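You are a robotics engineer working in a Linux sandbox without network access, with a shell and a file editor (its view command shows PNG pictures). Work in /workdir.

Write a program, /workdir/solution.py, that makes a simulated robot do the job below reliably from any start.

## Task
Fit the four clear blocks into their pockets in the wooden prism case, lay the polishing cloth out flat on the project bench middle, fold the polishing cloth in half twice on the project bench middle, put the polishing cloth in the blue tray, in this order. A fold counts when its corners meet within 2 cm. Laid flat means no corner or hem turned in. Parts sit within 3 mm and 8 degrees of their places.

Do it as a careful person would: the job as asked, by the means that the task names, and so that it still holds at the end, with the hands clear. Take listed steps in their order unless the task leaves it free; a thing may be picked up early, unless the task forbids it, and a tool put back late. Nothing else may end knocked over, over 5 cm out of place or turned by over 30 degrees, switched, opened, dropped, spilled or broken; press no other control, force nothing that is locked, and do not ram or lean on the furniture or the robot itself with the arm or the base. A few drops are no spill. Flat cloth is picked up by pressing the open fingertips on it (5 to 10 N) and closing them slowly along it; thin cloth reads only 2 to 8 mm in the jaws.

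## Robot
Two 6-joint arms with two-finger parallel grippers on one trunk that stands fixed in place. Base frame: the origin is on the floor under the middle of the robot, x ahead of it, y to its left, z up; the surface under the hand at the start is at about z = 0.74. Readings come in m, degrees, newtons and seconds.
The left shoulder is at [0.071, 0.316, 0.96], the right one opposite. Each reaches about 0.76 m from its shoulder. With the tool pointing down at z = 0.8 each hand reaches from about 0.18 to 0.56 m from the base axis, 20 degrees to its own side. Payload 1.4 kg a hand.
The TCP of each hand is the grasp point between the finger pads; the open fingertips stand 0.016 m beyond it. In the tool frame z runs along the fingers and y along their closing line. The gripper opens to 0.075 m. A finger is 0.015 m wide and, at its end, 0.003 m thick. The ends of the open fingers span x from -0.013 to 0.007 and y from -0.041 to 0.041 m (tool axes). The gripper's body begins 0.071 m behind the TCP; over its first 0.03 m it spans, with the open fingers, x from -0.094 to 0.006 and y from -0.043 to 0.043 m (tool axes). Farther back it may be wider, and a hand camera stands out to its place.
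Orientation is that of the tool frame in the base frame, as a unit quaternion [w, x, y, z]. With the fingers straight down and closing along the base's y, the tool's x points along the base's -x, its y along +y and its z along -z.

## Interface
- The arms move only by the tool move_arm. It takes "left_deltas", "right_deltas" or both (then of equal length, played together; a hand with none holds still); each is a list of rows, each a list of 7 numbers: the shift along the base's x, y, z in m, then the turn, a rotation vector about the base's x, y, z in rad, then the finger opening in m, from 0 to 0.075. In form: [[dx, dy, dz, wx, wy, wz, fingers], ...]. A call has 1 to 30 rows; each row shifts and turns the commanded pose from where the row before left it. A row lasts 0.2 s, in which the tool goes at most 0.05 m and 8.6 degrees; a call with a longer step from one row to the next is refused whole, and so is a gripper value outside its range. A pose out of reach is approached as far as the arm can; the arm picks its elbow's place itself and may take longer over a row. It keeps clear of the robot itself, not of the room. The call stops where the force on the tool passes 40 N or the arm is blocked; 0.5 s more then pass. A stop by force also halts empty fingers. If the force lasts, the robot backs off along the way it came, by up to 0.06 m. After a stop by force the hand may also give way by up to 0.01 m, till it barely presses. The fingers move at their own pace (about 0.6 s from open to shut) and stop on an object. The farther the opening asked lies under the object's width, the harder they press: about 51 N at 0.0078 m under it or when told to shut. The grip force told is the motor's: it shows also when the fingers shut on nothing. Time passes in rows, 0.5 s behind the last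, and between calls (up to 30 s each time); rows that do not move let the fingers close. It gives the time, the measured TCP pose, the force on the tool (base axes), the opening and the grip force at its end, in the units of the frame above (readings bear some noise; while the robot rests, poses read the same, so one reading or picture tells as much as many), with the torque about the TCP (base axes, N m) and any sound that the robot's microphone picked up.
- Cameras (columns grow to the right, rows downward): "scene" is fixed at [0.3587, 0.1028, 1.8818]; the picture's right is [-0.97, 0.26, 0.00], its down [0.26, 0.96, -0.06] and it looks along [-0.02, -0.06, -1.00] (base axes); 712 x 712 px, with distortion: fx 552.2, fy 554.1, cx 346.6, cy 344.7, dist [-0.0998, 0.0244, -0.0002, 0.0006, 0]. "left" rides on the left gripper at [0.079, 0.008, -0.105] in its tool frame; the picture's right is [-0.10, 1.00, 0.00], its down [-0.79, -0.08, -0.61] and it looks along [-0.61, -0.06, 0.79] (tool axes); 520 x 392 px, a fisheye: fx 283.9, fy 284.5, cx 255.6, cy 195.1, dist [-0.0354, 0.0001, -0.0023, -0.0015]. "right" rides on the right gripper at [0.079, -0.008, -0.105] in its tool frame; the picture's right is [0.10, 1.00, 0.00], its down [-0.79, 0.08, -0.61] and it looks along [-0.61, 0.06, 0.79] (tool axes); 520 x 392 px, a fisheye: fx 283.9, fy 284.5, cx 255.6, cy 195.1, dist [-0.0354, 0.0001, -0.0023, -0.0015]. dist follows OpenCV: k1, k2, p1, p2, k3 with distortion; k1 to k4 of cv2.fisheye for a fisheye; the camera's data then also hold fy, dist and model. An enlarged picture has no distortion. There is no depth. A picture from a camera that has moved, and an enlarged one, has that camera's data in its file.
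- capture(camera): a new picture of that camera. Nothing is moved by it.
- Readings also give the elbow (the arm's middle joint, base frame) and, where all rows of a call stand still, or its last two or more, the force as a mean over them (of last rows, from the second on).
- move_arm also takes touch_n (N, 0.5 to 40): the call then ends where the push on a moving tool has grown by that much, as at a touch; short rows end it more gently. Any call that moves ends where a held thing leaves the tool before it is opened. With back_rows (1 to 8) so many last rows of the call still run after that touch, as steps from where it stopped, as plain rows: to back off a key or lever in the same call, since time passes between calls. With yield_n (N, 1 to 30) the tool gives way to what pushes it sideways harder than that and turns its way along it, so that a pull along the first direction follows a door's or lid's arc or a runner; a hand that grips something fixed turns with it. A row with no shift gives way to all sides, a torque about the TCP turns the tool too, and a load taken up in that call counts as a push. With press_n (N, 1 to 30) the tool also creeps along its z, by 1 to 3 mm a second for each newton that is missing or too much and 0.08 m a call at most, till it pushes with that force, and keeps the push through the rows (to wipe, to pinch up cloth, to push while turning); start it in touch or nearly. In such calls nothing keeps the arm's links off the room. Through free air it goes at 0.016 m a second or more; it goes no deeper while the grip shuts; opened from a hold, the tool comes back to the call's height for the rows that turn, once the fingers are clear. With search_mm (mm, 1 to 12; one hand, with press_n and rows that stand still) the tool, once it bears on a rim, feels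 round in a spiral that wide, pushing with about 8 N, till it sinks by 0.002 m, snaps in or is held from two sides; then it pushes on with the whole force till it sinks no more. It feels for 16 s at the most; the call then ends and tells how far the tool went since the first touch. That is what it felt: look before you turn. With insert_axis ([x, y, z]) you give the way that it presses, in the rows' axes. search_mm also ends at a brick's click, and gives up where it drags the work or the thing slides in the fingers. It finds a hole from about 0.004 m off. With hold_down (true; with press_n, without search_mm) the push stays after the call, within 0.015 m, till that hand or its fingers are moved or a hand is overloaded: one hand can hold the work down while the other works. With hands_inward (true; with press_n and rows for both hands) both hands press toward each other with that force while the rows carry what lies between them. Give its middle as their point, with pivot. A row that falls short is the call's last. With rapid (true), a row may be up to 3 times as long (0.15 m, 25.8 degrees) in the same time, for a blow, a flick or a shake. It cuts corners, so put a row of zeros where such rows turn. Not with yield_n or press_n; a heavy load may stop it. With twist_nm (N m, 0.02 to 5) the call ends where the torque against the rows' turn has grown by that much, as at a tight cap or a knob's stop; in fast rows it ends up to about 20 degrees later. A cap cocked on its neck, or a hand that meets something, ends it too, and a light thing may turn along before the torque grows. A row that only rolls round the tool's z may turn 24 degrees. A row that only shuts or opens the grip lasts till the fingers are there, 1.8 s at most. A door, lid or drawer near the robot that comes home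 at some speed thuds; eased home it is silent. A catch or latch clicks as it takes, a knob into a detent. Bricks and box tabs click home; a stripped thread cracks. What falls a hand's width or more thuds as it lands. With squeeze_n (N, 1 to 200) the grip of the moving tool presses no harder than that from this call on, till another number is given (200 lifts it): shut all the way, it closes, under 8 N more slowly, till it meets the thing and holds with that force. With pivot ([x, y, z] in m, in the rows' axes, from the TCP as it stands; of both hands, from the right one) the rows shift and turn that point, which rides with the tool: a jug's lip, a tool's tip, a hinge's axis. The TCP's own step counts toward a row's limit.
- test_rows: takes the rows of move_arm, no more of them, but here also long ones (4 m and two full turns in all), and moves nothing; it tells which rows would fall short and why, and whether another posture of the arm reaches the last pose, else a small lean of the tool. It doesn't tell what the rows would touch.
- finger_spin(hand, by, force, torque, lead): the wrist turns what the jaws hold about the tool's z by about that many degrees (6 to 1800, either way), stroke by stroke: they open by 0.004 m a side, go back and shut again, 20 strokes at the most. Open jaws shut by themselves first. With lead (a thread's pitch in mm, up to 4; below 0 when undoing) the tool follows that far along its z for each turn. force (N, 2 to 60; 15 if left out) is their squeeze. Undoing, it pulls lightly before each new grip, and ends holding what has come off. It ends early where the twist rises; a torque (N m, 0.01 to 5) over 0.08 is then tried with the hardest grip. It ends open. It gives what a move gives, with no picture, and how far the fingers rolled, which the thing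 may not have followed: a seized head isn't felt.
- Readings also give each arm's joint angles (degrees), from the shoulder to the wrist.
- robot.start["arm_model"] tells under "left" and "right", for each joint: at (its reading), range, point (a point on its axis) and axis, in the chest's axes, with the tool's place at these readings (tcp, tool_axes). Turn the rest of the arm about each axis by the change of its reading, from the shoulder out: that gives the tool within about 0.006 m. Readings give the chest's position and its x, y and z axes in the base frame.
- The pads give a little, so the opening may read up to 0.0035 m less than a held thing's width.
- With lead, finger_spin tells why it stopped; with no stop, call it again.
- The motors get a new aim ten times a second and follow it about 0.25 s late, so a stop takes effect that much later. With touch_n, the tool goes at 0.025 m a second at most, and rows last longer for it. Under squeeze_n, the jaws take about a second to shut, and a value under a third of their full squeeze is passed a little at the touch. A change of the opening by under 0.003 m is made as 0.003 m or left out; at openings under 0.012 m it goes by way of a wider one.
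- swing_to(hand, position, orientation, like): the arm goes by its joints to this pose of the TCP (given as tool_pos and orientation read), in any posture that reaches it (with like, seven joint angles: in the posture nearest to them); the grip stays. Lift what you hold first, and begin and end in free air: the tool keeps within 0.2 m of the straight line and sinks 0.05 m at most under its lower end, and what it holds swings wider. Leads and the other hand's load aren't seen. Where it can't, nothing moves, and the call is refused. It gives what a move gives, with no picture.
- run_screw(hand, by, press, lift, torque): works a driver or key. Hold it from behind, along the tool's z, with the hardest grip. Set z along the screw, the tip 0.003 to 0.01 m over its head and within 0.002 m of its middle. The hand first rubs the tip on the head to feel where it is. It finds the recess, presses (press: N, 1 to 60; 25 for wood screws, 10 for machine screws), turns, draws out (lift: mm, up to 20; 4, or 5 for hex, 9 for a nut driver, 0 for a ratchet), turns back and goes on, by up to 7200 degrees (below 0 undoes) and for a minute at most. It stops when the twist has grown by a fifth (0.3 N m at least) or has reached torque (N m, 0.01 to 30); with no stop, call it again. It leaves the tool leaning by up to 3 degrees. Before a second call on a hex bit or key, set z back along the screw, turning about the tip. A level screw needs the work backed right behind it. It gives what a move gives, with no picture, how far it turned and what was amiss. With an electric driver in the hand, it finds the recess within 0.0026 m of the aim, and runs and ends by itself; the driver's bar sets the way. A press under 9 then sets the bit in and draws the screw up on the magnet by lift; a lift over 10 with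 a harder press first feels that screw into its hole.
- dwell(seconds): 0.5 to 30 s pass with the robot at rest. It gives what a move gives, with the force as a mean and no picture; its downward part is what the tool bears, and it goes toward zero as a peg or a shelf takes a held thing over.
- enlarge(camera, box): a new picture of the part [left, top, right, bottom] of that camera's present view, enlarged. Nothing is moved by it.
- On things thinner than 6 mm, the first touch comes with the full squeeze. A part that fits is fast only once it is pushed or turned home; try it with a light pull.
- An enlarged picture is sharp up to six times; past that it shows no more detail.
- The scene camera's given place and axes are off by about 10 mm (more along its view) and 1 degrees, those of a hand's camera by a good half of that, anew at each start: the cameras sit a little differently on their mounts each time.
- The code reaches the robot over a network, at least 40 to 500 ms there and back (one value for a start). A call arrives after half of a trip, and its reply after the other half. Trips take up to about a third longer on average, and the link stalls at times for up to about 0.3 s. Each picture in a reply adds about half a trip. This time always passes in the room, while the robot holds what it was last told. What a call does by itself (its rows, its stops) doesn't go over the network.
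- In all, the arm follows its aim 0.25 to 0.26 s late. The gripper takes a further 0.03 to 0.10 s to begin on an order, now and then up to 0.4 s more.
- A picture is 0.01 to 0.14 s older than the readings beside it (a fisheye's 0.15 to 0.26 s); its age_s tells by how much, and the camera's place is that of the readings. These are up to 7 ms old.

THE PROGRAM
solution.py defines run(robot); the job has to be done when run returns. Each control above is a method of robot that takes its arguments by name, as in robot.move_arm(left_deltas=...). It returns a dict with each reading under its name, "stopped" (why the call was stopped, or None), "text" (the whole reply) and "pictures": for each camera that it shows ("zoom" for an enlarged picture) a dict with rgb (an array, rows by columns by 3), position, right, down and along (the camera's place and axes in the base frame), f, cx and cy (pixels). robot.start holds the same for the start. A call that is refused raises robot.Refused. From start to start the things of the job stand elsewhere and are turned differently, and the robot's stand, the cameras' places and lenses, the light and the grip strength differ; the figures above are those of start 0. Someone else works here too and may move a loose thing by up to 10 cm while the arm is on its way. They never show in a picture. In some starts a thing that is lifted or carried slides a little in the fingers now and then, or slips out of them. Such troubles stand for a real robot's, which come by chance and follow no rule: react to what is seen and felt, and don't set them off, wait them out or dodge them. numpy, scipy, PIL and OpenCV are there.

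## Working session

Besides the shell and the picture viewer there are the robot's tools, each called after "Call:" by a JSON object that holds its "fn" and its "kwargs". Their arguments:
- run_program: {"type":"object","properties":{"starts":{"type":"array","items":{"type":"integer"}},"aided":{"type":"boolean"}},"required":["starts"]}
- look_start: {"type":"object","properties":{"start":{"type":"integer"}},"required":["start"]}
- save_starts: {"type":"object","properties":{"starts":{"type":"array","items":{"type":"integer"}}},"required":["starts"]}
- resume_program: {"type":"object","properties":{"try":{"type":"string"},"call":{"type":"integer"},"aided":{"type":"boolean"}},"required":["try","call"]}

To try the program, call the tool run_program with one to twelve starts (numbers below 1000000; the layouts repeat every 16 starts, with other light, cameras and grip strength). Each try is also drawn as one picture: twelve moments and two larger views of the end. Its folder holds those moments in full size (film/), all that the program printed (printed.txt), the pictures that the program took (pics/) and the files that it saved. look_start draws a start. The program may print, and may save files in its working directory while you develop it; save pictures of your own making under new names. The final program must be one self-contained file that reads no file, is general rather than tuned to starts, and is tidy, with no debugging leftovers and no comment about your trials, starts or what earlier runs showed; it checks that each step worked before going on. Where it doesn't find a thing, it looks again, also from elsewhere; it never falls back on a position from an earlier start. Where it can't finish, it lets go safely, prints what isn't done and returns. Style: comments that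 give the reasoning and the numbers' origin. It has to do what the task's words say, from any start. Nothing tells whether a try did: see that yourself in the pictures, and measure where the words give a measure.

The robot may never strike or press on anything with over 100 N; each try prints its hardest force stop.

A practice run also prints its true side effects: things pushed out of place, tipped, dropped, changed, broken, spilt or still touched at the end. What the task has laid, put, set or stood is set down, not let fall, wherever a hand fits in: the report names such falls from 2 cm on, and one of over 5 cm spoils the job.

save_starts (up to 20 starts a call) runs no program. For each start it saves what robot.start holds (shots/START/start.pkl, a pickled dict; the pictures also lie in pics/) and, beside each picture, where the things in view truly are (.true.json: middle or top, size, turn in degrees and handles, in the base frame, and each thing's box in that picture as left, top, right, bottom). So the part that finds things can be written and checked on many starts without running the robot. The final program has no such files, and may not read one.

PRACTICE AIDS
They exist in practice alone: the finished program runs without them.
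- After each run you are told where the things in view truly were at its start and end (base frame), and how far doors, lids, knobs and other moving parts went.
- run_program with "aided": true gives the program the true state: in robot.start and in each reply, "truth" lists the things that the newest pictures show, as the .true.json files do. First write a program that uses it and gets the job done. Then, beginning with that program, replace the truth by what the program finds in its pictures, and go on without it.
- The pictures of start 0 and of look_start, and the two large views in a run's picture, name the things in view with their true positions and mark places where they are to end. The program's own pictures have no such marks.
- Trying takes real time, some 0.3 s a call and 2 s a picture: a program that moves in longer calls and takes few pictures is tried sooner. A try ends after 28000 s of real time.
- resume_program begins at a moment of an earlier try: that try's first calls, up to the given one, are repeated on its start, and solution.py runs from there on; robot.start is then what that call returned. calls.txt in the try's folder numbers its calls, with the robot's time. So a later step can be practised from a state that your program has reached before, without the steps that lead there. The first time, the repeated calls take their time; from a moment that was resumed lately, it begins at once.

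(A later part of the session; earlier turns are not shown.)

View /workdir/v/a.png

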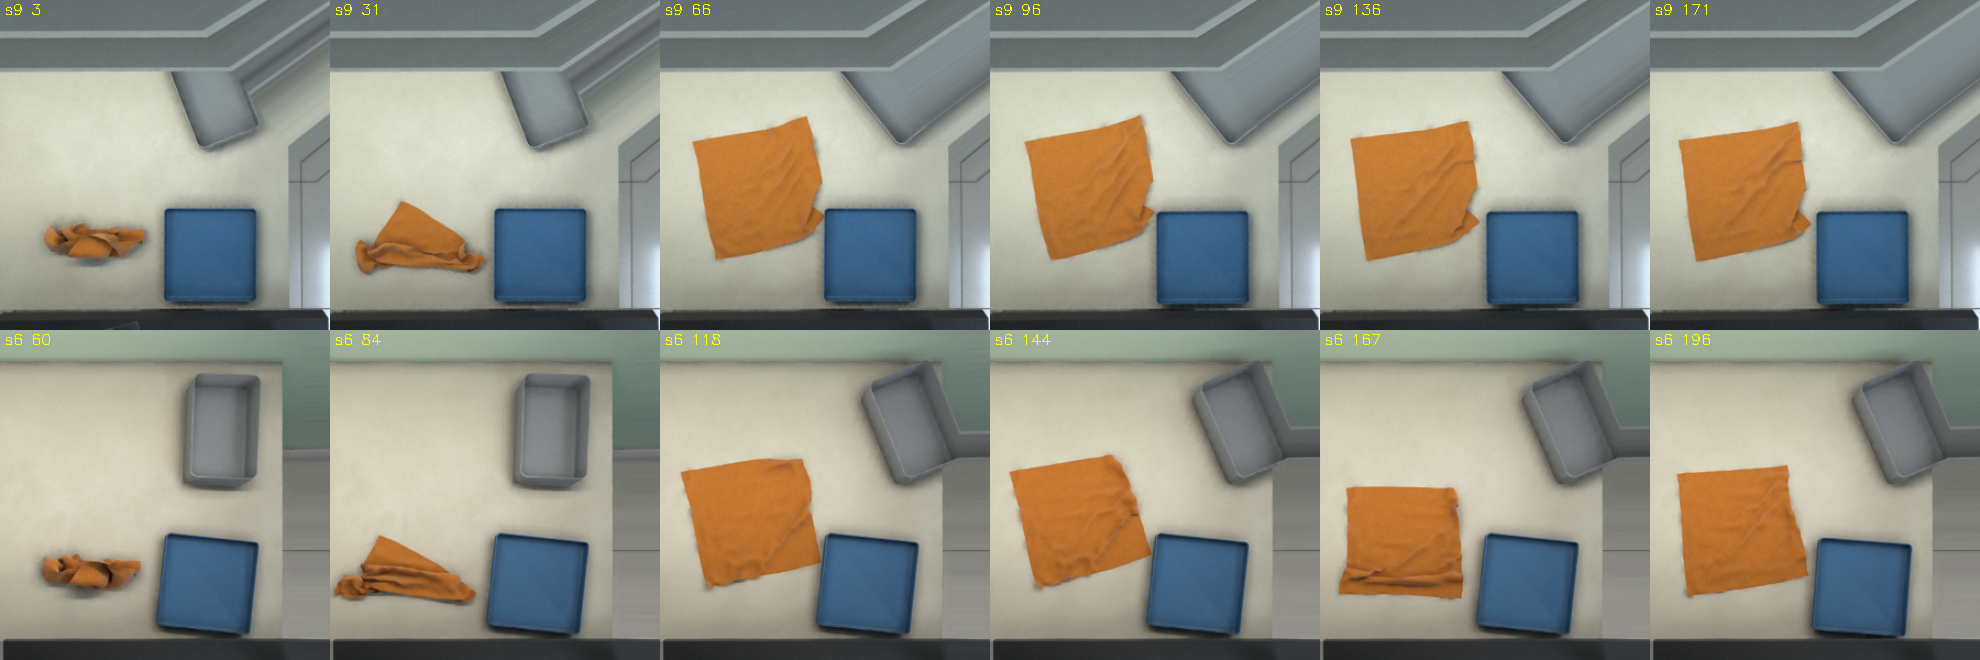

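```bash
cd /workdir; ls src; wc -l src/[a-z]_*.py; cat src/l_clothjob.py
```

```text
a_geom.py
b_motion.py
c_fit.py
cals.py
cm.py
cx.py
d_calib.py
dev.py
e1.py
e10.py
e10b.py
e11.py
e11b.py
e12.py
e12b.py
e13.py
e13b.py
e14.py
e14b.py
e15.py
e15b.py
e16.py
e16b.py
e17.py
e17b.py
e18.py
e18b.py
e19.py
e19b.py
e2.py
e20.py
e20b.py
e21.py
e21b.py
e22.py
e22b.py
e23.py
e23b.py
e24.py
e24b.py
e25.py
e25b.py
e26.py
e27.py
e27b.py
e28.py
e28b.py
e29.py
e29b.py
e3.py
e30.py
e30b.py
e31.py
e31b.py
e32.py
e33.py
e4.py
e5.py
e6.py
e7.py
e8.py
e9.py
e_room.py
f_blocks.py
g_plan.py
h_setup.py
hm.py
i_blockjob.py
j_cloth.py
k0.py
k1.py
k_clothhands.py
k_old.txt
l_clothjob.py
l_old.txt
load.py
log.txt
m1.py
m2.py
m3.py
m4.py
m5.py
m6.py
m7.py
mont.py
rp.py
t1.py
t10.py
t11.py
t12.py
t13.py
t14.py
t15.py
t16.py
t17.py
t18.py
t19.py
t2.py
t20.py
t21.py
t22.py
t23.py
t24.py
t3.py
t30.py
t31.py
t32.py
t33.py
t34.py
t35.py
t36.py
t4.py
t40.py
t41.py
t42.py
t43.py
t44.py
t5.py
t6.py
t7.py
t8.py
t9.py
z1.py
z10.py
z11.py
z12.py
z13.py
z14.py
z2.py
z3.py
z4.py
z5.py
z6.py
z7.py
z8.py
z9.py
   275 src/a_geom.py
   264 src/b_motion.py
   292 src/c_fit.py
    86 src/d_calib.py
    76 src/e_room.py
    99 src/f_blocks.py
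   172 src/g_plan.py
   137 src/h_setup.py
   361 src/i_blockjob.py
   119 src/j_cloth.py
   222 src/k_clothhands.py
   295 src/l_clothjob.py
  2398 total


# ---------------------------------------------------------------------------
# The cloth: laying it out, folding it, and putting it away
# ---------------------------------------------------------------------------

LANE = SIDE + 0.04      # the width of bench that laying out needs

# How the hands take the line to be folded: how far from its ends, with what opening and push,
# and between which readings the jaws hold all plies.
Pinch = namedtuple("Pinch", "inset span force least most")
ONE_PLY = Pinch(0.012, 0.043, 10.0, 0.0007, 0.005)
TWO_PLIES = Pinch(0.017, 0.054, 18.0, 0.00205, 0.005)

# How the folded cloth is laid: where its middle is to be, the crease's heading, to which side of that the hands
# draw it (1: left), how far their wrists are tipped that way, and over what distance they come down.
Lay = namedtuple("Lay", "middle heading way roll run")


class ClothJob(ClothHands):
    def __init__(self, place):
        super().__init__(place)
        self.left, self.right = self.rig.hands
        self.near = max(0.26, self.room.front + 0.03)       # the near hem's place: no nearer can the hands pinch
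        self.lane = None
        self.tray_home = None
        self.surround = None
        self.let_go_at = []     # (place, worth as a corner) where the hands last held the cloth
        self.trail = None       # the direction in which it trailed from there
        self.missed = []

    def look(self):
        """How the cloth lies, by an enlarged picture with the arms out of the way."""
        for board_in_view in (False, False, True):
            self.place.park(board_in_view)
            plan = self.place.bench_map(self.rig.look())
            for blob in blobs_in(ndimage.binary_opening(plan.logs[..., 0] - plan.logs[..., 1] > CLOTH_RED, iterations=3), 0.004, plan.step)[:1]:
                surround = (hull_of(plan.xy[blob])[:, None] + arc(0.035, 0, 315, 7)).reshape(-1, 2)
                self.surround = at_height(surround, BENCH_Z)
                lie = Lie(self.rig.look(None, self.surround), surround.min(0) - 0.015, surround.max(0) + 0.015, plan.bare[0] - plan.bare[1])
                self.rig.robot.note('lie', tag=self.tag, low=surround.min(0), high=surround.max(0)); truth_log(self.rig, self.tag, lie)
                return lie
        raise Trouble("the cloth can't be seen")

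    def still_lies(self, lie):
        """Someone may have moved the cloth while the hands were on their way."""
        area = lie.strayed(self.rig.look(None, self.surround)); log('   strayed', round(area * 1e6))
        return area < 0.0004

    def slide_tray(self, shift):
        """Takes the tray by the middle of its right wall and slides it along the bench."""
        rig, hand, T = self.rig, self.right, self.place.pose_of(TRAY)
        yaw = wrap(yaw_of(T), math.pi / 2)
        wall = T[:3, 3] + along(yaw - math.pi / 2) * (TRAY_SIDE / 2 - 0.002) + 0.011 * EZ
        self.facing_play = 3 * DEG
        self.hover(self.poses_for({hand: Goal(wall, yaw)})[1], 0.035)
        self.lead({hand: Goal(wall, yaw)}, speed=0.08)
        rig.set_grip(hand, 0, rows=5); log('   tray grip', hand.opening, hand.force)
        self.lead({hand: Goal(wall + shift, yaw)}, speed=0.08)
        rig.set_grip(hand, 0.035, rows=3)
        self.lead({hand: Goal(wall + shift + 0.07 * EZ, yaw)})
        self.place.park()
        found = self.place.find(TRAY)
        self.place.enter(TRAY, found[0] if found else shifted(T, shift))

    def make_room(self):
        """Chooses a lane over the bench's middle, between the tray and the things to its left.
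        Where that is too narrow, or the cloth lies against the tray, the tray is slid aside for the time being."""
        room = self.room
        self.place.survey()
        outlines = {name: apply(T, at_height(round_the_rim(prism.outline, 0.01)[0], 0)) for name, (prism, T) in room.things.items()}
        room.things.pop("cloth", None)
        tray, cloth = outlines.pop("tray"), outlines.pop("cloth", None)
        points = np.concatenate(list(outlines.values()))
        left = points[points[:, 0] < self.near + SIDE + 0.04, 1].min(initial=room.left)
        middle, right = room.left - 0.59, tray[:, 1].max()
        # Both arms reach best at y = 0.12, and no farther than to 0.22; the cloth keeps within 4 cm of the middle.
        self.lane = min(np.clip(np.clip(right + LANE / 2, 0.12, 0.22), middle - 0.04, middle + 0.04), left - LANE / 2)
        shift = self.lane - LANE / 2 - right
        if cloth is not None and cdist(cloth, tray).min() < 0.02:
            shift = min(shift, -0.05)
        log('lane', self.lane, 'middle', middle, 'left', left, 'right', right, 'shift', shift)
        if shift < -0.006:
            if self.tray_home is None:
                self.tray_home = self.place.pose_of(TRAY)[:3, 3]
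            self.slide_tray(EY * (shift - 0.012))

    def tray_back(self):
        for _ in range(2):
            if self.tray_home is not None and np.linalg.norm(self.tray_home - self.place.pose_of(TRAY)[:3, 3]) > 0.015:
                self.slide_tray(self.tray_home - self.place.pose_of(TRAY)[:3, 3])

    # Laying out. Hung from two points and drawn over the bench, a cloth trails its true corners last,
    # and they lie open. Hung from two neighbouring corners, it comes down flat.

    def choose_tips(self, lie):
        """The two tips that are likeliest to be neighbouring corners: their worth, the facing across
        the line between them, and the poses for pinching them."""
        rated = []
        for tip in lie.tips():
            held = [worth for place, worth in self.let_go_at if np.linalg.norm(place - tip.place) < 0.07 and lie.share < 0.85]
            worth = min([tip.clean] + held)
            score = 2 * worth - sum(np.linalg.norm(place - tip.place) < 0.03 for place in self.missed)
            if self.trail is not None and lie.share < 0.7:
                behind = lie.rim @ self.trail
                score += 0.8 * ((tip.place @ self.trail - behind.min()) / np.ptp(behind)) ** 2
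            rated.append((tip.place, worth, score, bool(held) and worth < 0.3))
        options = []
        for (a, worth_a, score_a, stale_a), (b, worth_b, score_b, stale_b) in itertools.permutations(rated, 2):
            distance, facing = np.linalg.norm(b - a), wrap(heading(b - a) - math.pi / 2)
            if 0.15 < distance < 0.43 and abs(facing) < 105 * DEG:
                score = score_a + score_b - 3 * (stale_a and stale_b and lie.share < 0.7) + 2 * math.exp(-((distance - SIDE) / 0.1) ** 2)
                if lie.share > 0.3:     # a hem is straight, and the hands lay best going away from the robot
                    score += math.exp(-(lie.bulge(a, b) / 0.03) ** 2) - 3 * ((lie.middle - a) @ along(facing)[:2] > 0)
                options.append((score, (a, b), (worth_a, worth_b), facing))
        best = (-5,)
        self.facing_play = 30 * DEG
        for score, places, worths, facing in sorted(options, key=lambda option: -option[0]):
            if score < best[0]:
                break
            grips = {hand: self.grip_for(hand, lie, place, facing) for hand, place in zip((self.right, self.left), places)}
            score -= 0.2 * sum(strain for strain, _ in grips.values())
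            poses = {hand: T for hand, (_, T) in grips.items()}
            if score > best[0] and space_between(*(hand.bulk(T) for hand, T in poses.items())) > 0.015:
                best = (score, dict(zip(grips, worths)), facing, poses)
        log(' tips', [(r[0].round(3).tolist(), round(r[1], 2), round(r[2], 2), r[3]) for r in rated])
        if len(best) == 1:
            raise Trouble("no two corners of the cloth can be reached")
        log(' pair', round(best[0], 2), [fingertip(T)[:2] for T in best[3].values()], round(best[2] / DEG))
        return best[1:]

    def rehang(self, lie):
        """One round of laying out."""
        worths, facing, poses = self.choose_tips(lie)
        self.rig.robot.note('pair', G=list(poses.values()))
        hands, tips = list(poses), {hand: fingertip(T) for hand, T in poses.items()}
        self.hover(poses)
        if not self.still_lies(lie):
            return
        if not self.pinch(poses):
            self.missed += [tips[hand][:2] for hand in hands if not self.holds(hand)]
            self.undo_pinch({hand: np.zeros(3) for hand in hands}); log(' missed')
            return
        # A pinched hem that is turned over stays turned in, so the hands draw the cloth the way it leaves them.
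        # A heap is drawn toward the robot, which leaves its true corners where they are best taken next.
        way = 1 if lie.share > 0.3 and (lie.middle - tips[self.right][:2]) @ along(facing)[:2] < 0 else -1
        first, last = (0.215, self.near + SIDE - 0.005) if way > 0 else (0.63, self.near + 0.025)
        twist = {hand: wrap(stance_of(T)[0] - facing) for hand, T in poses.items()}

        def station(x, z, span):
            return {hand: Goal(vec(x, self.lane + hand.sign * span / 2, BENCH_Z + z), twist[hand]) for hand in hands}

        span = np.linalg.norm(tips[self.left] - tips[self.right]) - PINCH_SPAN
        inward = along(facing + math.pi / 2) * PINCH_SPAN / 2
        self.lead({hand: Goal(tips[hand] + 0.09 * EZ - 0.04 * way * along(facing) - hand.sign * inward, facing + twist[hand]) for hand in hands},
                  station(first + 0.11 * way, 0.37, span), speed=0.16)
        span = self.stretch(span)
        # The cloth hangs 0.29 to 0.33 m long. Its lower hem must meet the bench at a shallow slant, or it is tucked under.
        end = station(last, 0.006, min(span, SIDE - 0.03))
        if not self.lead(station(first, 0.345, span), station(first, 0.315, span), station(first + 0.16 * way, 0.265, span),
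                         station(last - 0.02 * way, 0.02, min(span, SIDE - 0.03)), end):
            self.lead(end)
        log(' laid', way, round(span, 3), [hand.opening for hand in hands])
        self.let_go_at = [(fingertip(hand.at)[:2], worths[hand]) for hand in hands]
        self.trail, self.missed = vec(-way, 0), []
        self.undo_pinch({hand: EY * hand.sign * (span < SIDE - 0.04) for hand in hands})

    def untuck(self, lie, corner):
        """A pleat pinched across a corner that is tucked under stiffens it, so that it springs out."""
        outward = unit(corner - lie.middle)
        tip = at_height([corner - outward * (cdist([corner], lie.rim).min() + 0.025)], BENCH_Z)[0]
        self.facing_play = 10 * DEG
        strain, poses = min((self.poses_for({hand: Goal(tip, heading(outward) + turned)})
                             for hand in self.rig.hands for turned in (0, math.pi)), key=lambda option: option[0])
        log(' untuck', corner, strain); self.rig.robot.note('pair', G=list(poses.values()))
        if strain < 50:
            self.hover(poses)
            self.pinch(poses)
            self.undo_pinch({hand: np.zeros(3) for hand in poses})
            self.place.park()

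    def lay_out(self):
        """Gives the cloth's lie once it is flat."""
        untucked = 2
        for attempt in range(10):
            self.tag = f'r{attempt}'
            lie = self.look()
            corners, flaw = lie.quadrangle()
            gaps, doubt = cdist(corners, lie.rim).min(1), 0.0005 * attempt
            if gaps.max() < 0.01 and flaw < 0.011 + doubt and side_lengths(corners).min() > SIDE - 0.011 - doubt:
                return lie
            tucked = [corner for corner, short in zip(corners, gaps) if 0.01 <= short < 0.05]
            if lie.share > 0.85 and tucked and untucked < 1:
                untucked += 1
                for corner in tucked:
                    self.untuck(lie, corner)
            else:
                untucked = 0
                self.rehang(lie)
        raise Trouble("the cloth won't lie flat")

    # Folding. The hands pinch both ends of the line to be folded, lift it till the halves hang
    # side by side, and draw these out on the bench.

    def fold_way(self, ends, pinch, lay):
        """The stations from the pinch to the finished fold."""
        middle, angle = (ends[0] + ends[1]) / 2, heading(ends[1] - ends[0])
        span = np.linalg.norm(ends[1] - ends[0]) - 2 * pinch.inset
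        onward = along(lay.heading + math.pi / 2) * lay.way
        end = lay.middle + onward * (SIDE / 4 - pinch.span / 2)
        start = end - onward * (lay.run + 0.03)

        def station(point, z, angle, roll):
            return {hand: Goal(point + EZ * z + along(angle) * hand.sign * span / 2, angle, -lay.way * roll) for hand in (self.right, self.left)}

        # The halves hang 0.15 to 0.165 m long.
        return ([station(middle, 0, angle, 0), station(middle, 0.07, angle, lay.roll / 3),
                 station((middle + start) / 2, 0.185, (angle + lay.heading) / 2, lay.roll)]
                + [station(end - onward * back, z, lay.heading, lay.roll)
                   for back, z in ((lay.run + 0.03, 0.18), (lay.run, 0.158), (0.6 * lay.run, 0.115), (0.02, 0.02), (0, 0.008))])

    def fold(self, direction, pinch, lays, lie=None):
        """Folds the cloth along its middle line of about this direction; says whether that was carried out."""
        for attempt in range(5):
            lie = lie or self.look()
            ends = halving_line(lie.quadrangle()[0], direction)
            self.facing_play = 8 * DEG
            strain = math.inf
            for lay in lays:
                option = self.steady(self.fold_way(ends, pinch, lay))
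                if option[0] < strain - 2:
                    (strain, stations), chosen = option, lay
                if strain < 8:
                    break
            log(' fold', round(strain, 1), chosen, [(round(g.facing / DEG), round(g.lean / DEG)) for g in stations[0].values()])
            poses = self.poses_for(stations[0])[1]
            self.rig.robot.note('pair', G=list(poses.values()))
            self.hover(poses, pinch.span)
            if self.still_lies(lie):
                self.pinch(poses, pinch.force); fold_log(self.rig, 'up', poses)
                if all(pinch.least < hand.opening < pinch.most for hand in poses):
                    self.lead(*stations[1:4]); fold_log(self.rig, 'hang', {h: h.aim for h in poses})
                    self.lead(*stations[4:]); fold_log(self.rig, 'down', {h: h.aim for h in poses})
                    self.let_go(*poses, span=0.026)
                    return True
                self.undo_pinch({hand: np.zeros(3) for hand in poses}, pinch.span)
            lie = None
        return False

    def fold_twice(self, lie):
        y = min(self.lane, max(self.lane - 0.05, 0.11))
        self.fold(90 * DEG, ONE_PLY, [Lay(vec(0.42, self.lane, BENCH_Z), 90 * DEG, 1, roll * DEG, 0.24) for roll in (30, 20)], lie)
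        self.tag = 'fold1'
        right, left = halving_line(self.look().quadrangle()[0], 90 * DEG)
        middle, facing = (right + left) / 2, heading(left - right)
        self.shove({hand: Goal(middle + along(facing) * hand.sign * 0.115, facing) for hand in (self.right, self.left)},
                   middle, vec(max(0.42, self.near + 0.16), y - 0.02, BENCH_Z), 5 * DEG - facing)
        self.tag = 'turned'
        self.fold(105 * DEG, TWO_PLIES, [Lay(vec(x, y - 0.02, BENCH_Z), heading * DEG, 1, roll * DEG, 0.24)
                                         for roll in (32, 24) for heading in (100, 90) for x in (0.41, 0.39)])
        self.tag = 'fold2'
        return self.look()

    # Putting away

    def put_away(self, lie):
        T = self.place.pose_of(TRAY)
        tray, yaw = T[:3, 3], wrap(yaw_of(T), math.pi / 2)
        inward = along(yaw - math.pi / 2)
        back, crease = halving_line(lie.quadrangle()[0], 190 * DEG)
        for _ in range(2):
            askew = wrap(heading(inward) - heading(crease - back))
            if abs(askew) < 20 * DEG:
                break
            middle, to = (back + crease) / 2, tray - inward * 0.27
            self.facing_play = 5 * DEG
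            hand, facing = min(itertools.product(self.rig.hands, vec(-135, -90, -45, 0, 45) * DEG), key=lambda option: sum(
                self.poses_for({option[0]: goal})[0] for goal in (Goal(middle, option[1]), Goal(to, option[1] + askew))))
            self.shove({hand: Goal(middle, facing)}, middle, to, 1.15 * askew)
            self.tag = 'shoved'
            back, crease = halving_line(self.look().quadrangle()[0], heading(crease - back) + 0.9 * askew)
        self.facing_play = 8 * DEG
        tip, facing, end = crease + unit(back - crease) * 0.012, heading(crease - back) + math.pi / 2, tray + inward * 0.078
        marks = [(tray - inward * 0.145, 0.05), (tray - inward * 0.08, 0.05), (tray, 0.035), (end, 0.02), (end, 0.008)]
        _, stations = min((self.steady([{hand: Goal(tip, facing)}] + [{hand: Goal(point + EZ * z, yaw)} for point, z in marks])
                           for hand in self.rig.hands), key=lambda option: option[0])
        poses = self.poses_for(stations[0])[1]
        self.rig.robot.note('pair', G=list(poses.values()))
        self.hover(poses, 0.036)
        self.pinch(poses)
        self.lead(*stations[1:], speed=0.08)
        self.let_go(*poses)
        self.tag = 'tray'
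        self.look()
        self.tray_back()
```

```bash
cd /workdir; cat src/k_clothhands.py src/j_cloth.py
```

```text
# ---------------------------------------------------------------------------
# Handling cloth. Moves are given for the fingertips; the hands lean as their reach demands.
# ---------------------------------------------------------------------------

FINGERTIP = vec(0.004, 0, TIP)
PINCH_SPAN = 0.04       # a narrower pinch often fails to raise a pleat in this cloth
PINCH_FORCE = 8.0

# Where the fingertips are to be. `roll` tips the wrist to the right of `facing`; `lean` is free if not given.
Goal = namedtuple("Goal", "tip facing roll lean", defaults=(0.0, None))


def fingertip(T):
    return apply(T, FINGERTIP)


def tip_pose(goal, facing, lean):
    R = turn(along(facing) * goal.roll) @ tool_axes(facing, lean)
    return pose(R, goal.tip - R @ FINGERTIP)


def goal_of(T):
    facing, roll = wrap(heading(T[:3, 1]) - math.pi / 2), math.asin(T[2, 1])
    return Goal(fingertip(T), facing, roll, math.atan2(T[:3, 2] @ along(facing), -T[2, 2] / math.cos(roll)))


def stance_of(T):
    return vec(*goal_of(T)[1::2])


class ClothHands:
    def __init__(self, place):
        self.place, self.rig, self.room = place, place.rig, place.room
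        self.facing_play = 30 * DEG

    def strain(self, hand, goal, stance, other=None):
        """How awkward a stance (facing, lean) is at a goal; from 50 on it can't be taken.
        `other` is the bulk of the other arm."""
        T = tip_pose(goal, *stance)
        q = hand.joints(T)
        margins = vec((spare(q) - 2 * DEG) / (12 * DEG), self_clearance(q) / 0.02,
                      (self.room.body_clearance(hand, T) - 0.005) / 0.02,
                      1 if other is None else (space_between(hand.bulk(T), other) - 0.015) / 0.04)
        leaning = (stance[1] - 10 * DEG) / (40 * DEG) if goal.lean is None else (stance[1] - goal.lean) / (8 * DEG)
        return ((wrap(stance[0] - goal.facing) / self.facing_play) ** 2 + leaning ** 2
                + 3 * (np.maximum(0, 1 - margins) ** 2).sum() + 50 * (margins.min() < 0))

    def best_stance(self, hand, goal, near=None, other=None):
        """(strain, stance) at a goal; the search starts from the stance `near`."""
        def best_of(stances):
            return min((self.strain(hand, goal, stance, other), *stance) for stance in stances)

        best = best_of([(goal.facing, goal.lean or 0.0)] + ([] if near is None else [near]))
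        if best[0] > 50 or near is None:
            best = min(best, best_of(itertools.product(goal.facing + vec(-50, -25, 0, 25, 50) * DEG, np.arange(-16, 90, 11) * DEG)))
        for step in vec(8, 4, 2) * DEG:
            while (nearby := best_of(best[1:] + step * np.array([[1, 0], [-1, 0], [0, 1], [0, -1]])))[0] < best[0]:
                best = nearby
        return best[0], vec(*best[1:])

    def poses_for(self, goals, near=None):
        """The summed strain and the tool poses for {hand: goal}, with the arms clear of each other."""
        stances, strains = {hand: near and stance_of(near[hand]) for hand in goals}, {}
        bulks = {}
        for hand in list(goals) * len(goals):
            other = next((bulk for owner, bulk in bulks.items() if owner is not hand), None)
            strains[hand], stances[hand] = self.best_stance(hand, goals[hand], stances[hand], other)
            bulks[hand] = hand.bulk(tip_pose(goals[hand], *stances[hand]))
            if len(bulks) == 2 and space_between(*bulks.values()) > 0.055:
                break
        return sum(strains.values()), {hand: tip_pose(goals[hand], *stances[hand]) for hand in goals}

    def steady(self, stations):
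        """A hand that changes its lean twists what it has pinched. Finds for each hand the way round and the one
        lean that suit all stations best; gives the strain, and the stations with that filled in."""
        options = {}
        for hand in stations[0]:
            rated = []
            for sense, lean in itertools.product((1, -1), np.arange(-20, 46, 5) * DEG):
                goals = [Goal(tip, facing + (sense < 0) * math.pi, roll * sense, lean) for tip, facing, roll, _ in (s[hand] for s in stations)]
                rated.append((sum(self.strain(hand, goal, goal[1::2]) for goal in goals) + (lean / (60 * DEG)) ** 2, goals))
            options[hand] = [(strain, goals, [hand.bulk(tip_pose(goal, *goal[1::2])) for goal in goals])
                             for strain, goals in sorted(rated, key=lambda option: option[0])[:12]]

        def together(pair):
            spaces = [space_between(*bulks) for bulks in zip(*(option[2] for option in pair))] if len(pair) == 2 else []
            return sum(option[0] for option in pair) + sum(3 * max(0, 1 - (space - 0.015) / 0.04) ** 2 + 50 * (space < 0.015) for space in spaces)

        best = min(itertools.product(*options.values()), key=together)
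        return together(best), [dict(zip(options, goals)) for goals in zip(*(option[1] for option in best))]

    def lead(self, *stations, speed=0.12):
        """Leads hands together through stations, each {hand: goal}. Says whether they got there."""
        hands = list(stations[0])
        poses, ways = {hand: hand.aim for hand in hands}, {hand: [] for hand in hands}
        last = np.array([np.hstack(goal_of(hand.aim)[:3]) for hand in hands])
        for station in stations:
            end = np.array([np.hstack(station[hand][:3]) for hand in hands])
            end[:, 3] = last[:, 3] + wrap(end[:, 3] - last[:, 3])
            pieces = int(max(np.linalg.norm((end - last)[:, :3], axis=1).max() / 0.06, np.abs(end - last)[:, 3].max() / (15 * DEG))) + 1
            for marks in np.linspace(last, end, pieces + 1)[1:]:
                strain, onward = self.poses_for({hand: Goal(mark[:3], *mark[3:], station[hand].lean) for hand, mark in zip(hands, marks)}, poses)
                if strain > 50:
                    log('  strained', marks.ravel(), [stance_of(T) / DEG for T in onward.values()])
                rows = max(rows_needed(poses[hand], onward[hand], speed) for hand in hands)
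                for hand in hands:
                    ways[hand] += line(poses[hand], onward[hand], rows=rows)
                poses = onward
            last = end
        return self.follow({hand: eased(hand.aim, way) for hand, way in ways.items()})

    def follow(self, ways):
        """Plays ways to their end. The robot stops when a pleat settles in the jaws just as when it slips out;
        the hands go on in both cases, and the next picture tells how the cloth lies."""
        for _ in range(4):
            stopped = self.rig.play(ways)
            if stopped:
                log('  STOP', stopped, [l for l in self.rig.robot.last['text'].split('\n') if 'row' in l], [hand.opening for hand in ways])
            if not stopped or "left the" not in stopped:
                break
            row = np.argmin(sum(np.array([np.linalg.norm(gap(hand.at, T)[:3]) for T in way]) for hand, way in ways.items()))
            ways = {hand: way[row:] for hand, way in ways.items()}
        return not stopped

    def grip_for(self, hand, lie, point, facing):
        """(strain, pose) of the pinch nearest to a point that has both fingertips 8 mm inside the outline."""
        spots = at_height(box_points((-0.05, -0.05, 0), (0.05, 0.05, 0), (51, 51, 1))[:, :2] + point[:2], BENCH_Z)
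        # Leaning as far as the bench allows, a hand reaches 0.63 m from its shoulder.
        costs = np.linalg.norm(spots[:, :2] - point[:2], axis=1) + 3 * np.maximum(0, np.linalg.norm((spots - hand.shoulder)[:, :2], axis=1) - 0.63)
        tip, stance = spots[np.argmin(costs + (lie.depth(spots) < 0.015))], None
        for _ in range(2):
            strain, stance = self.best_stance(hand, Goal(tip, facing), stance)
            across = along(stance[0] + math.pi / 2) * (PINCH_SPAN / 2 + 0.0015)
            tip = spots[np.argmin(costs + 20 * np.maximum(0, 0.008 - np.minimum(lie.depth(spots + across), lie.depth(spots - across))))]
        T = tip_pose(Goal(tip, facing), *stance)
        return strain + 50 * (self.room.clearance(apply(raised(T, 0.004), finger_points(PINCH_SPAN)), bench=False) < 0.003), T

    def holds(self, hand):
        """Shut on nothing the jaws read 0; one pleat of this cloth reads 1.6 mm."""
        return hand.opening > 0.0007

    def hover(self, poses, span=PINCH_SPAN):
        """Takes hands through free air to just over their pinches."""
        goals = {hand: goal_of(raised(T, 0.085))._replace(lean=None) for hand, T in poses.items()}
        ways = {hand: free_way(self.room, hand, hand.aim, T) for hand, T in self.poses_for(goals, poses)[1].items()}
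        if self.rig.play(ways, {hand: span for hand in ways}):
            log('  STOP hover', [l for l in self.rig.robot.last['text'].split('\n') if 'row' in l])

    def pinch(self, poses, force=PINCH_FORCE):
        """Presses the open fingertips on the cloth and shuts them slowly; says whether they all hold it."""
        rig, poses = self.rig, dict(poses)
        self.lead({hand: goal_of(raised(T, 0.035)) for hand, T in poses.items()}, {hand: goal_of(raised(T, 0.012)) for hand, T in poses.items()})
        ways = {}
        for hand, T in poses.items():
            log('   miss', (gap(raised(T, 0.012), hand.at) * S6).round(1))
            poses[hand] = T = shifted(T, -np.clip(gap(hand.aim, hand.at)[:3], -0.004, 0.004) * vec(1, 1, 0))
            ways[hand] = line(hand.aim, T, rows=2) + line(T, hand.pressing(T, force), rows=3)
        if rig.play({hand: way + way[-1:] * 9 for hand, way in ways.items()}, {hand: hand.grip * np.r_[np.ones(6), np.linspace(1, 0, 8)] for hand in ways}):
            log('  STOP pinch', rig.robot.last['stopped'])
            rig.play({hand: way[-1:] * 4 for hand, way in ways.items()}, {hand: np.linspace(hand.opening, 0, 4) for hand in ways})
        for hand, T in poses.items():
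            log('  ', rig.robot.n, hand.side, 'shut', (gap(T, hand.at) * S6).round(1), 'F', hand.force, hand.opening, rig.robot.last[hand.side + '_grasp_force'], (stance_of(T) / DEG).round())
        self.follow({hand: line(hand.aim, T, rows=2) + [raised(T, 0.012)] for hand, T in poses.items()})
        log('   up', [hand.opening for hand in poses])
        return all(map(self.holds, poses))

    def undo_pinch(self, outward, span=PINCH_SPAN):
        """Sets pinched cloth down and opens the jaws while they press on it, which pulls the pleat flat.
        Each hand gives way in its direction `outward`, so that its inner finger stays where it is."""
        if any(fingertip(hand.aim)[2] > BENCH_Z + 0.03 for hand in outward):
            return self.let_go(*outward)
        ways, jaws = {}, np.r_[0, 0, 0, np.linspace(0.014, span + 0.004, 5), [span + 0.004] * 5]
        for hand, direction in outward.items():
            T = raised(hand.aim, BENCH_Z - fingertip(hand.aim)[2])
            across = T[:3, 1] * (T[:3, 1] @ direction)
            steps = [shifted(T, across * opening / 2) for opening in jaws[2:9]]
            ways[hand] = [T, hand.pressing(T, PINCH_FORCE / 2)] + [hand.pressing(step, PINCH_FORCE) for step in steps]
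            ways[hand] += [steps[-1]] + line(steps[-1], raised(steps[-1], 0.04), rows=3)
        if self.rig.play(ways, {hand: jaws for hand in ways}):
            log('  STOP undo', self.rig.robot.last['stopped'])
            self.let_go(*outward, span=span)

    def stretch(self, span):
        """Moves the hands apart along y till the cloth between them is taut, which shows as their lag behind
        their aims (about 2 N at 6 mm each). Gives the distance of the fingertips with that pull eased."""
        left, right = self.rig.hands
        while True:
            distance = (fingertip(left.at) - fingertip(right.at))[1]
            lag = (fingertip(left.aim) - fingertip(right.aim))[1] - distance
            if lag > 0.012 or distance > 1.4 * SIDE or not (self.holds(left) and self.holds(right)):
                return distance - 0.25 * lag
            step = 0.009 + max(0, span - distance) / 2
            if not self.lead({hand: goal_of(shifted(hand.aim, EY * hand.sign * step)) for hand in (left, right)}, speed=0.08):
                return distance

    def let_go(self, *hands, span=PINCH_SPAN):
        """Opens the jaws and draws the fingers out along themselves."""
        self.rig.play({hand: [hand.aim] * 4 for hand in hands}, {hand: np.linspace(0.014, span, 4) for hand in hands})
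        self.lead({hand: goal_of(shifted(hand.aim, 0.02 * EZ - 0.04 * hand.aim[:3, 2])) for hand in hands})

    def shove(self, grips, middle, to, turned):
        """Slides and turns folded cloth under the open fingertips; its plies hold to each other better than
        to the bench. `grips` gives each hand its goal on the cloth, whose `middle` is to go `to`."""
        self.facing_play = 5 * DEG
        reach = max(np.linalg.norm(goal.tip - middle) for goal in grips.values())
        count = int(max(abs(turned) / (4.5 * DEG), (np.linalg.norm(to - middle) + abs(turned) * reach) / 0.014)) + 1
        steps = []
        for share in np.arange(count + 1) / count:
            carried = pose(turn(EZ * turned * share), middle + (to - middle) * share + 0.004 * EZ)
            goals = {hand: Goal(apply(carried, goal.tip - middle), goal.facing + turned * share) for hand, goal in grips.items()}
            steps.append(self.poses_for(goals, steps[-1] if steps else None)[1])
        self.hover(steps[0], OPEN)
        self.lead({hand: goal_of(raised(T, 0.014)) for hand, T in steps[0].items()})
        ways = {}
        for hand in grips:
            pressed = [hand.pressing(step[hand], 7) for step in steps]
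            ways[hand] = (line(hand.aim, steps[0][hand], rows=2) + line(steps[0][hand], pressed[0], rows=3) + pressed[1:] + pressed[-1:]
                          + line(steps[-1][hand], raised(steps[-1][hand], 0.04), rows=4))
        self.follow(ways)
        log(' shove', [hand.side for hand in grips], turned / DEG)


# ---------------------------------------------------------------------------
# Seeing the cloth
# ---------------------------------------------------------------------------

SIDE = 0.35

Tip = namedtuple("Tip", "place inward clean")      # clean: from 0 to 1, how like a corner of the cloth it is


def redness(rgb):
    return np.log((rgb[..., 0] + 8) / (rgb[..., 1] + 8))


def line_through(points):
    """The line that fits the points: their middle, its direction from first to last, and how far they stray."""
    middle = points.mean(0)
    _, spreads, axes = np.linalg.svd(points - middle, full_matrices=False)
    return middle, axes[0] * np.sign(axes[0] @ (points[-1] - points[0])), spreads[1] / math.sqrt(len(points))


class Lie:
    """How the cloth lies, by its outline seen from above."""

    def __init__(self, view, low, high, bare=0.05):
        """`bare` is the redness of the bench."""
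        self.bounds, self.bare = (low, high), bare
        self.plan, mask = self.cloth_in(view)
        plan = self.plan
        self.cloth_at_first = mask
        core = blobs_in(ndimage.binary_opening(mask, iterations=5), 0.003, plan.step)
        if not core:
            raise Trouble("the cloth can't be seen")
        self.mask = ndimage.binary_fill_holes(ndimage.binary_dilation(core[0], iterations=15, mask=ndimage.binary_opening(mask)))
        contour = max(cv2.findContours(self.mask.astype(np.uint8), cv2.RETR_EXTERNAL, cv2.CHAIN_APPROX_NONE)[0], key=len)
        if cv2.contourArea(contour, oriented=True) < 0:
            contour = np.ascontiguousarray(contour[::-1])
        self.rim = plan.place(contour[:, 0])        # anticlockwise
        self.vertices = plan.place(cv2.approxPolyDP(contour, 5, True)[:, 0])
        self.share = self.mask.sum() * plan.step ** 2 / SIDE ** 2
        self.middle = plan.xy[self.mask].mean(0)
        self.depths = cv2.distanceTransform(self.mask.astype(np.uint8), cv2.DIST_L2, 5) * plan.step

    def cloth_in(self, view):
        plan = Plan(view, *self.bounds, 0.001, BENCH_Z + 0.002)
        return plan, plan.seen & (redness(cv2.GaussianBlur(plan.rgb, (0, 0), 0.8)) > self.bare + CLOTH_RED)

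    def strayed(self, view):
        """The area of cloth that a later view shows outside this outline; parts of it may be hidden."""
        outside = self.cloth_in(view)[1] & ~ndimage.binary_dilation(self.cloth_at_first, iterations=3)
        return ndimage.binary_opening(outside).sum() * self.plan.step ** 2

    def depth(self, points):
        """How far points lie inside the outline; 0 outside."""
        return sample(self.depths, (np.asarray(points)[..., :2] - self.plan.low) / self.plan.step)

    def rim_from(self, point):
        return np.roll(self.rim, -np.linalg.norm(self.rim - point, axis=1).argmin(), 0)

    def tips(self):
        """The pointed places of the outline. At a corner of the cloth two straight hems meet squarely."""
        tips = []
        for point in self.vertices:
            rim = self.rim_from(point)
            (a, onward, stray_a), (b, back, stray_b) = line_through(rim[6:55]), line_through(rim[-6:-55:-1])
            angle = (heading(back) - heading(onward)) % (2 * math.pi)
            if 0 < angle < 145 * DEG:
                meeting = a + onward * cross2(b - a, back) / cross2(onward, back)
                blunt = np.linalg.norm(rim - meeting, axis=1).min()
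                clean = math.exp(-((angle - 90 * DEG) / (22 * DEG)) ** 2 - ((stray_a + stray_b) / 0.005) ** 2 - (blunt / 0.011) ** 2)
                tips.append(Tip(meeting if blunt < 0.005 else point, unit(onward + back), clean))
        return tips

    def bulge(self, a, b):
        """How far the shorter stretch of the outline between two of its points strays from a straight line."""
        rim = self.rim_from(a)
        end = np.linalg.norm(rim - b, axis=1).argmin()
        return min(np.abs(cross2(part - a, unit(b - a))).max() for part in (rim[:end + 1], rim[end:]))

    def quadrangle(self):
        """The four corners (anticlockwise) at which lines along the outline's sides meet, and how far
        that figure and the outline are apart at the worst place."""
        corners = cv2.boxPoints(cv2.minAreaRect(self.rim.astype(np.float32))).astype(float)
        corners = corners[::int(np.sign(cross2(corners[1] - corners[0], corners[2] - corners[1])))]
        for _ in range(3):
            lines = []
            for a, b in zip(corners, np.roll(corners, -1, 0)):
                nearest = cdist(np.linspace(a, b, 41)[4:-4], self.rim).argmin(1)
                lines.append(line_through(self.rim[nearest])[:2])
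            corners = np.array([p + u * cross2(q - p, v) / (cross2(u, v) + 1e-9) for (p, u), (q, v) in zip(lines[-1:] + lines, lines)])
        apart = cdist(np.linspace(corners, np.roll(corners, -1, 0), 100).reshape(-1, 2), self.rim)
        return corners, max(apart.min(0).max(), apart.min(1).max())

    def full_square(self):
        """The corners (anticlockwise) of the cloth's full square, laid along as much of the outline as can be."""
        def misfit(placing):
            beyond = np.abs((self.rim[::4] - placing[:2]) @ turn(EZ * placing[2])[:2, :2]).max(1) - SIDE / 2
            return (np.minimum(np.abs(beyond), 0.008) + np.maximum(beyond, 0) / 2).mean()

        placings = []
        for yaw in np.arange(0, 90, 1.5) * DEG:
            axes = turn(EZ * yaw)[:2, :2]
            flush = np.array([(self.rim @ axes).min(0) + SIDE / 2 + 0.002, (self.rim @ axes).max(0) - SIDE / 2 - 0.002])
            placings += [np.r_[axes @ middle, yaw] for middle in itertools.product(*flush.T)]
        first = min(placings, key=misfit)
        best = minimize(misfit, first, method="Nelder-Mead", options={"initial_simplex": first + np.r_[np.zeros((1, 3)), np.diag([0.003, 0.003, 0.02])]}).x
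        return np.array([best[:2] + along(best[2] + angle * DEG)[:2] * SIDE / math.sqrt(2) for angle in (45, 135, 225, 315)])


def side_lengths(corners):
    return np.linalg.norm(np.roll(corners, -1, 0) - corners, axis=1)


def halving_line(corners, direction):
    """The middles of the two opposite sides whose connection runs most nearly in this direction."""
    middles = at_height((corners + np.roll(corners, -1, 0)) / 2, BENCH_Z)
    first = max(range(4), key=lambda i: unit(middles[i - 2] - middles[i]) @ along(direction))
    return middles[first], middles[first - 2]
```

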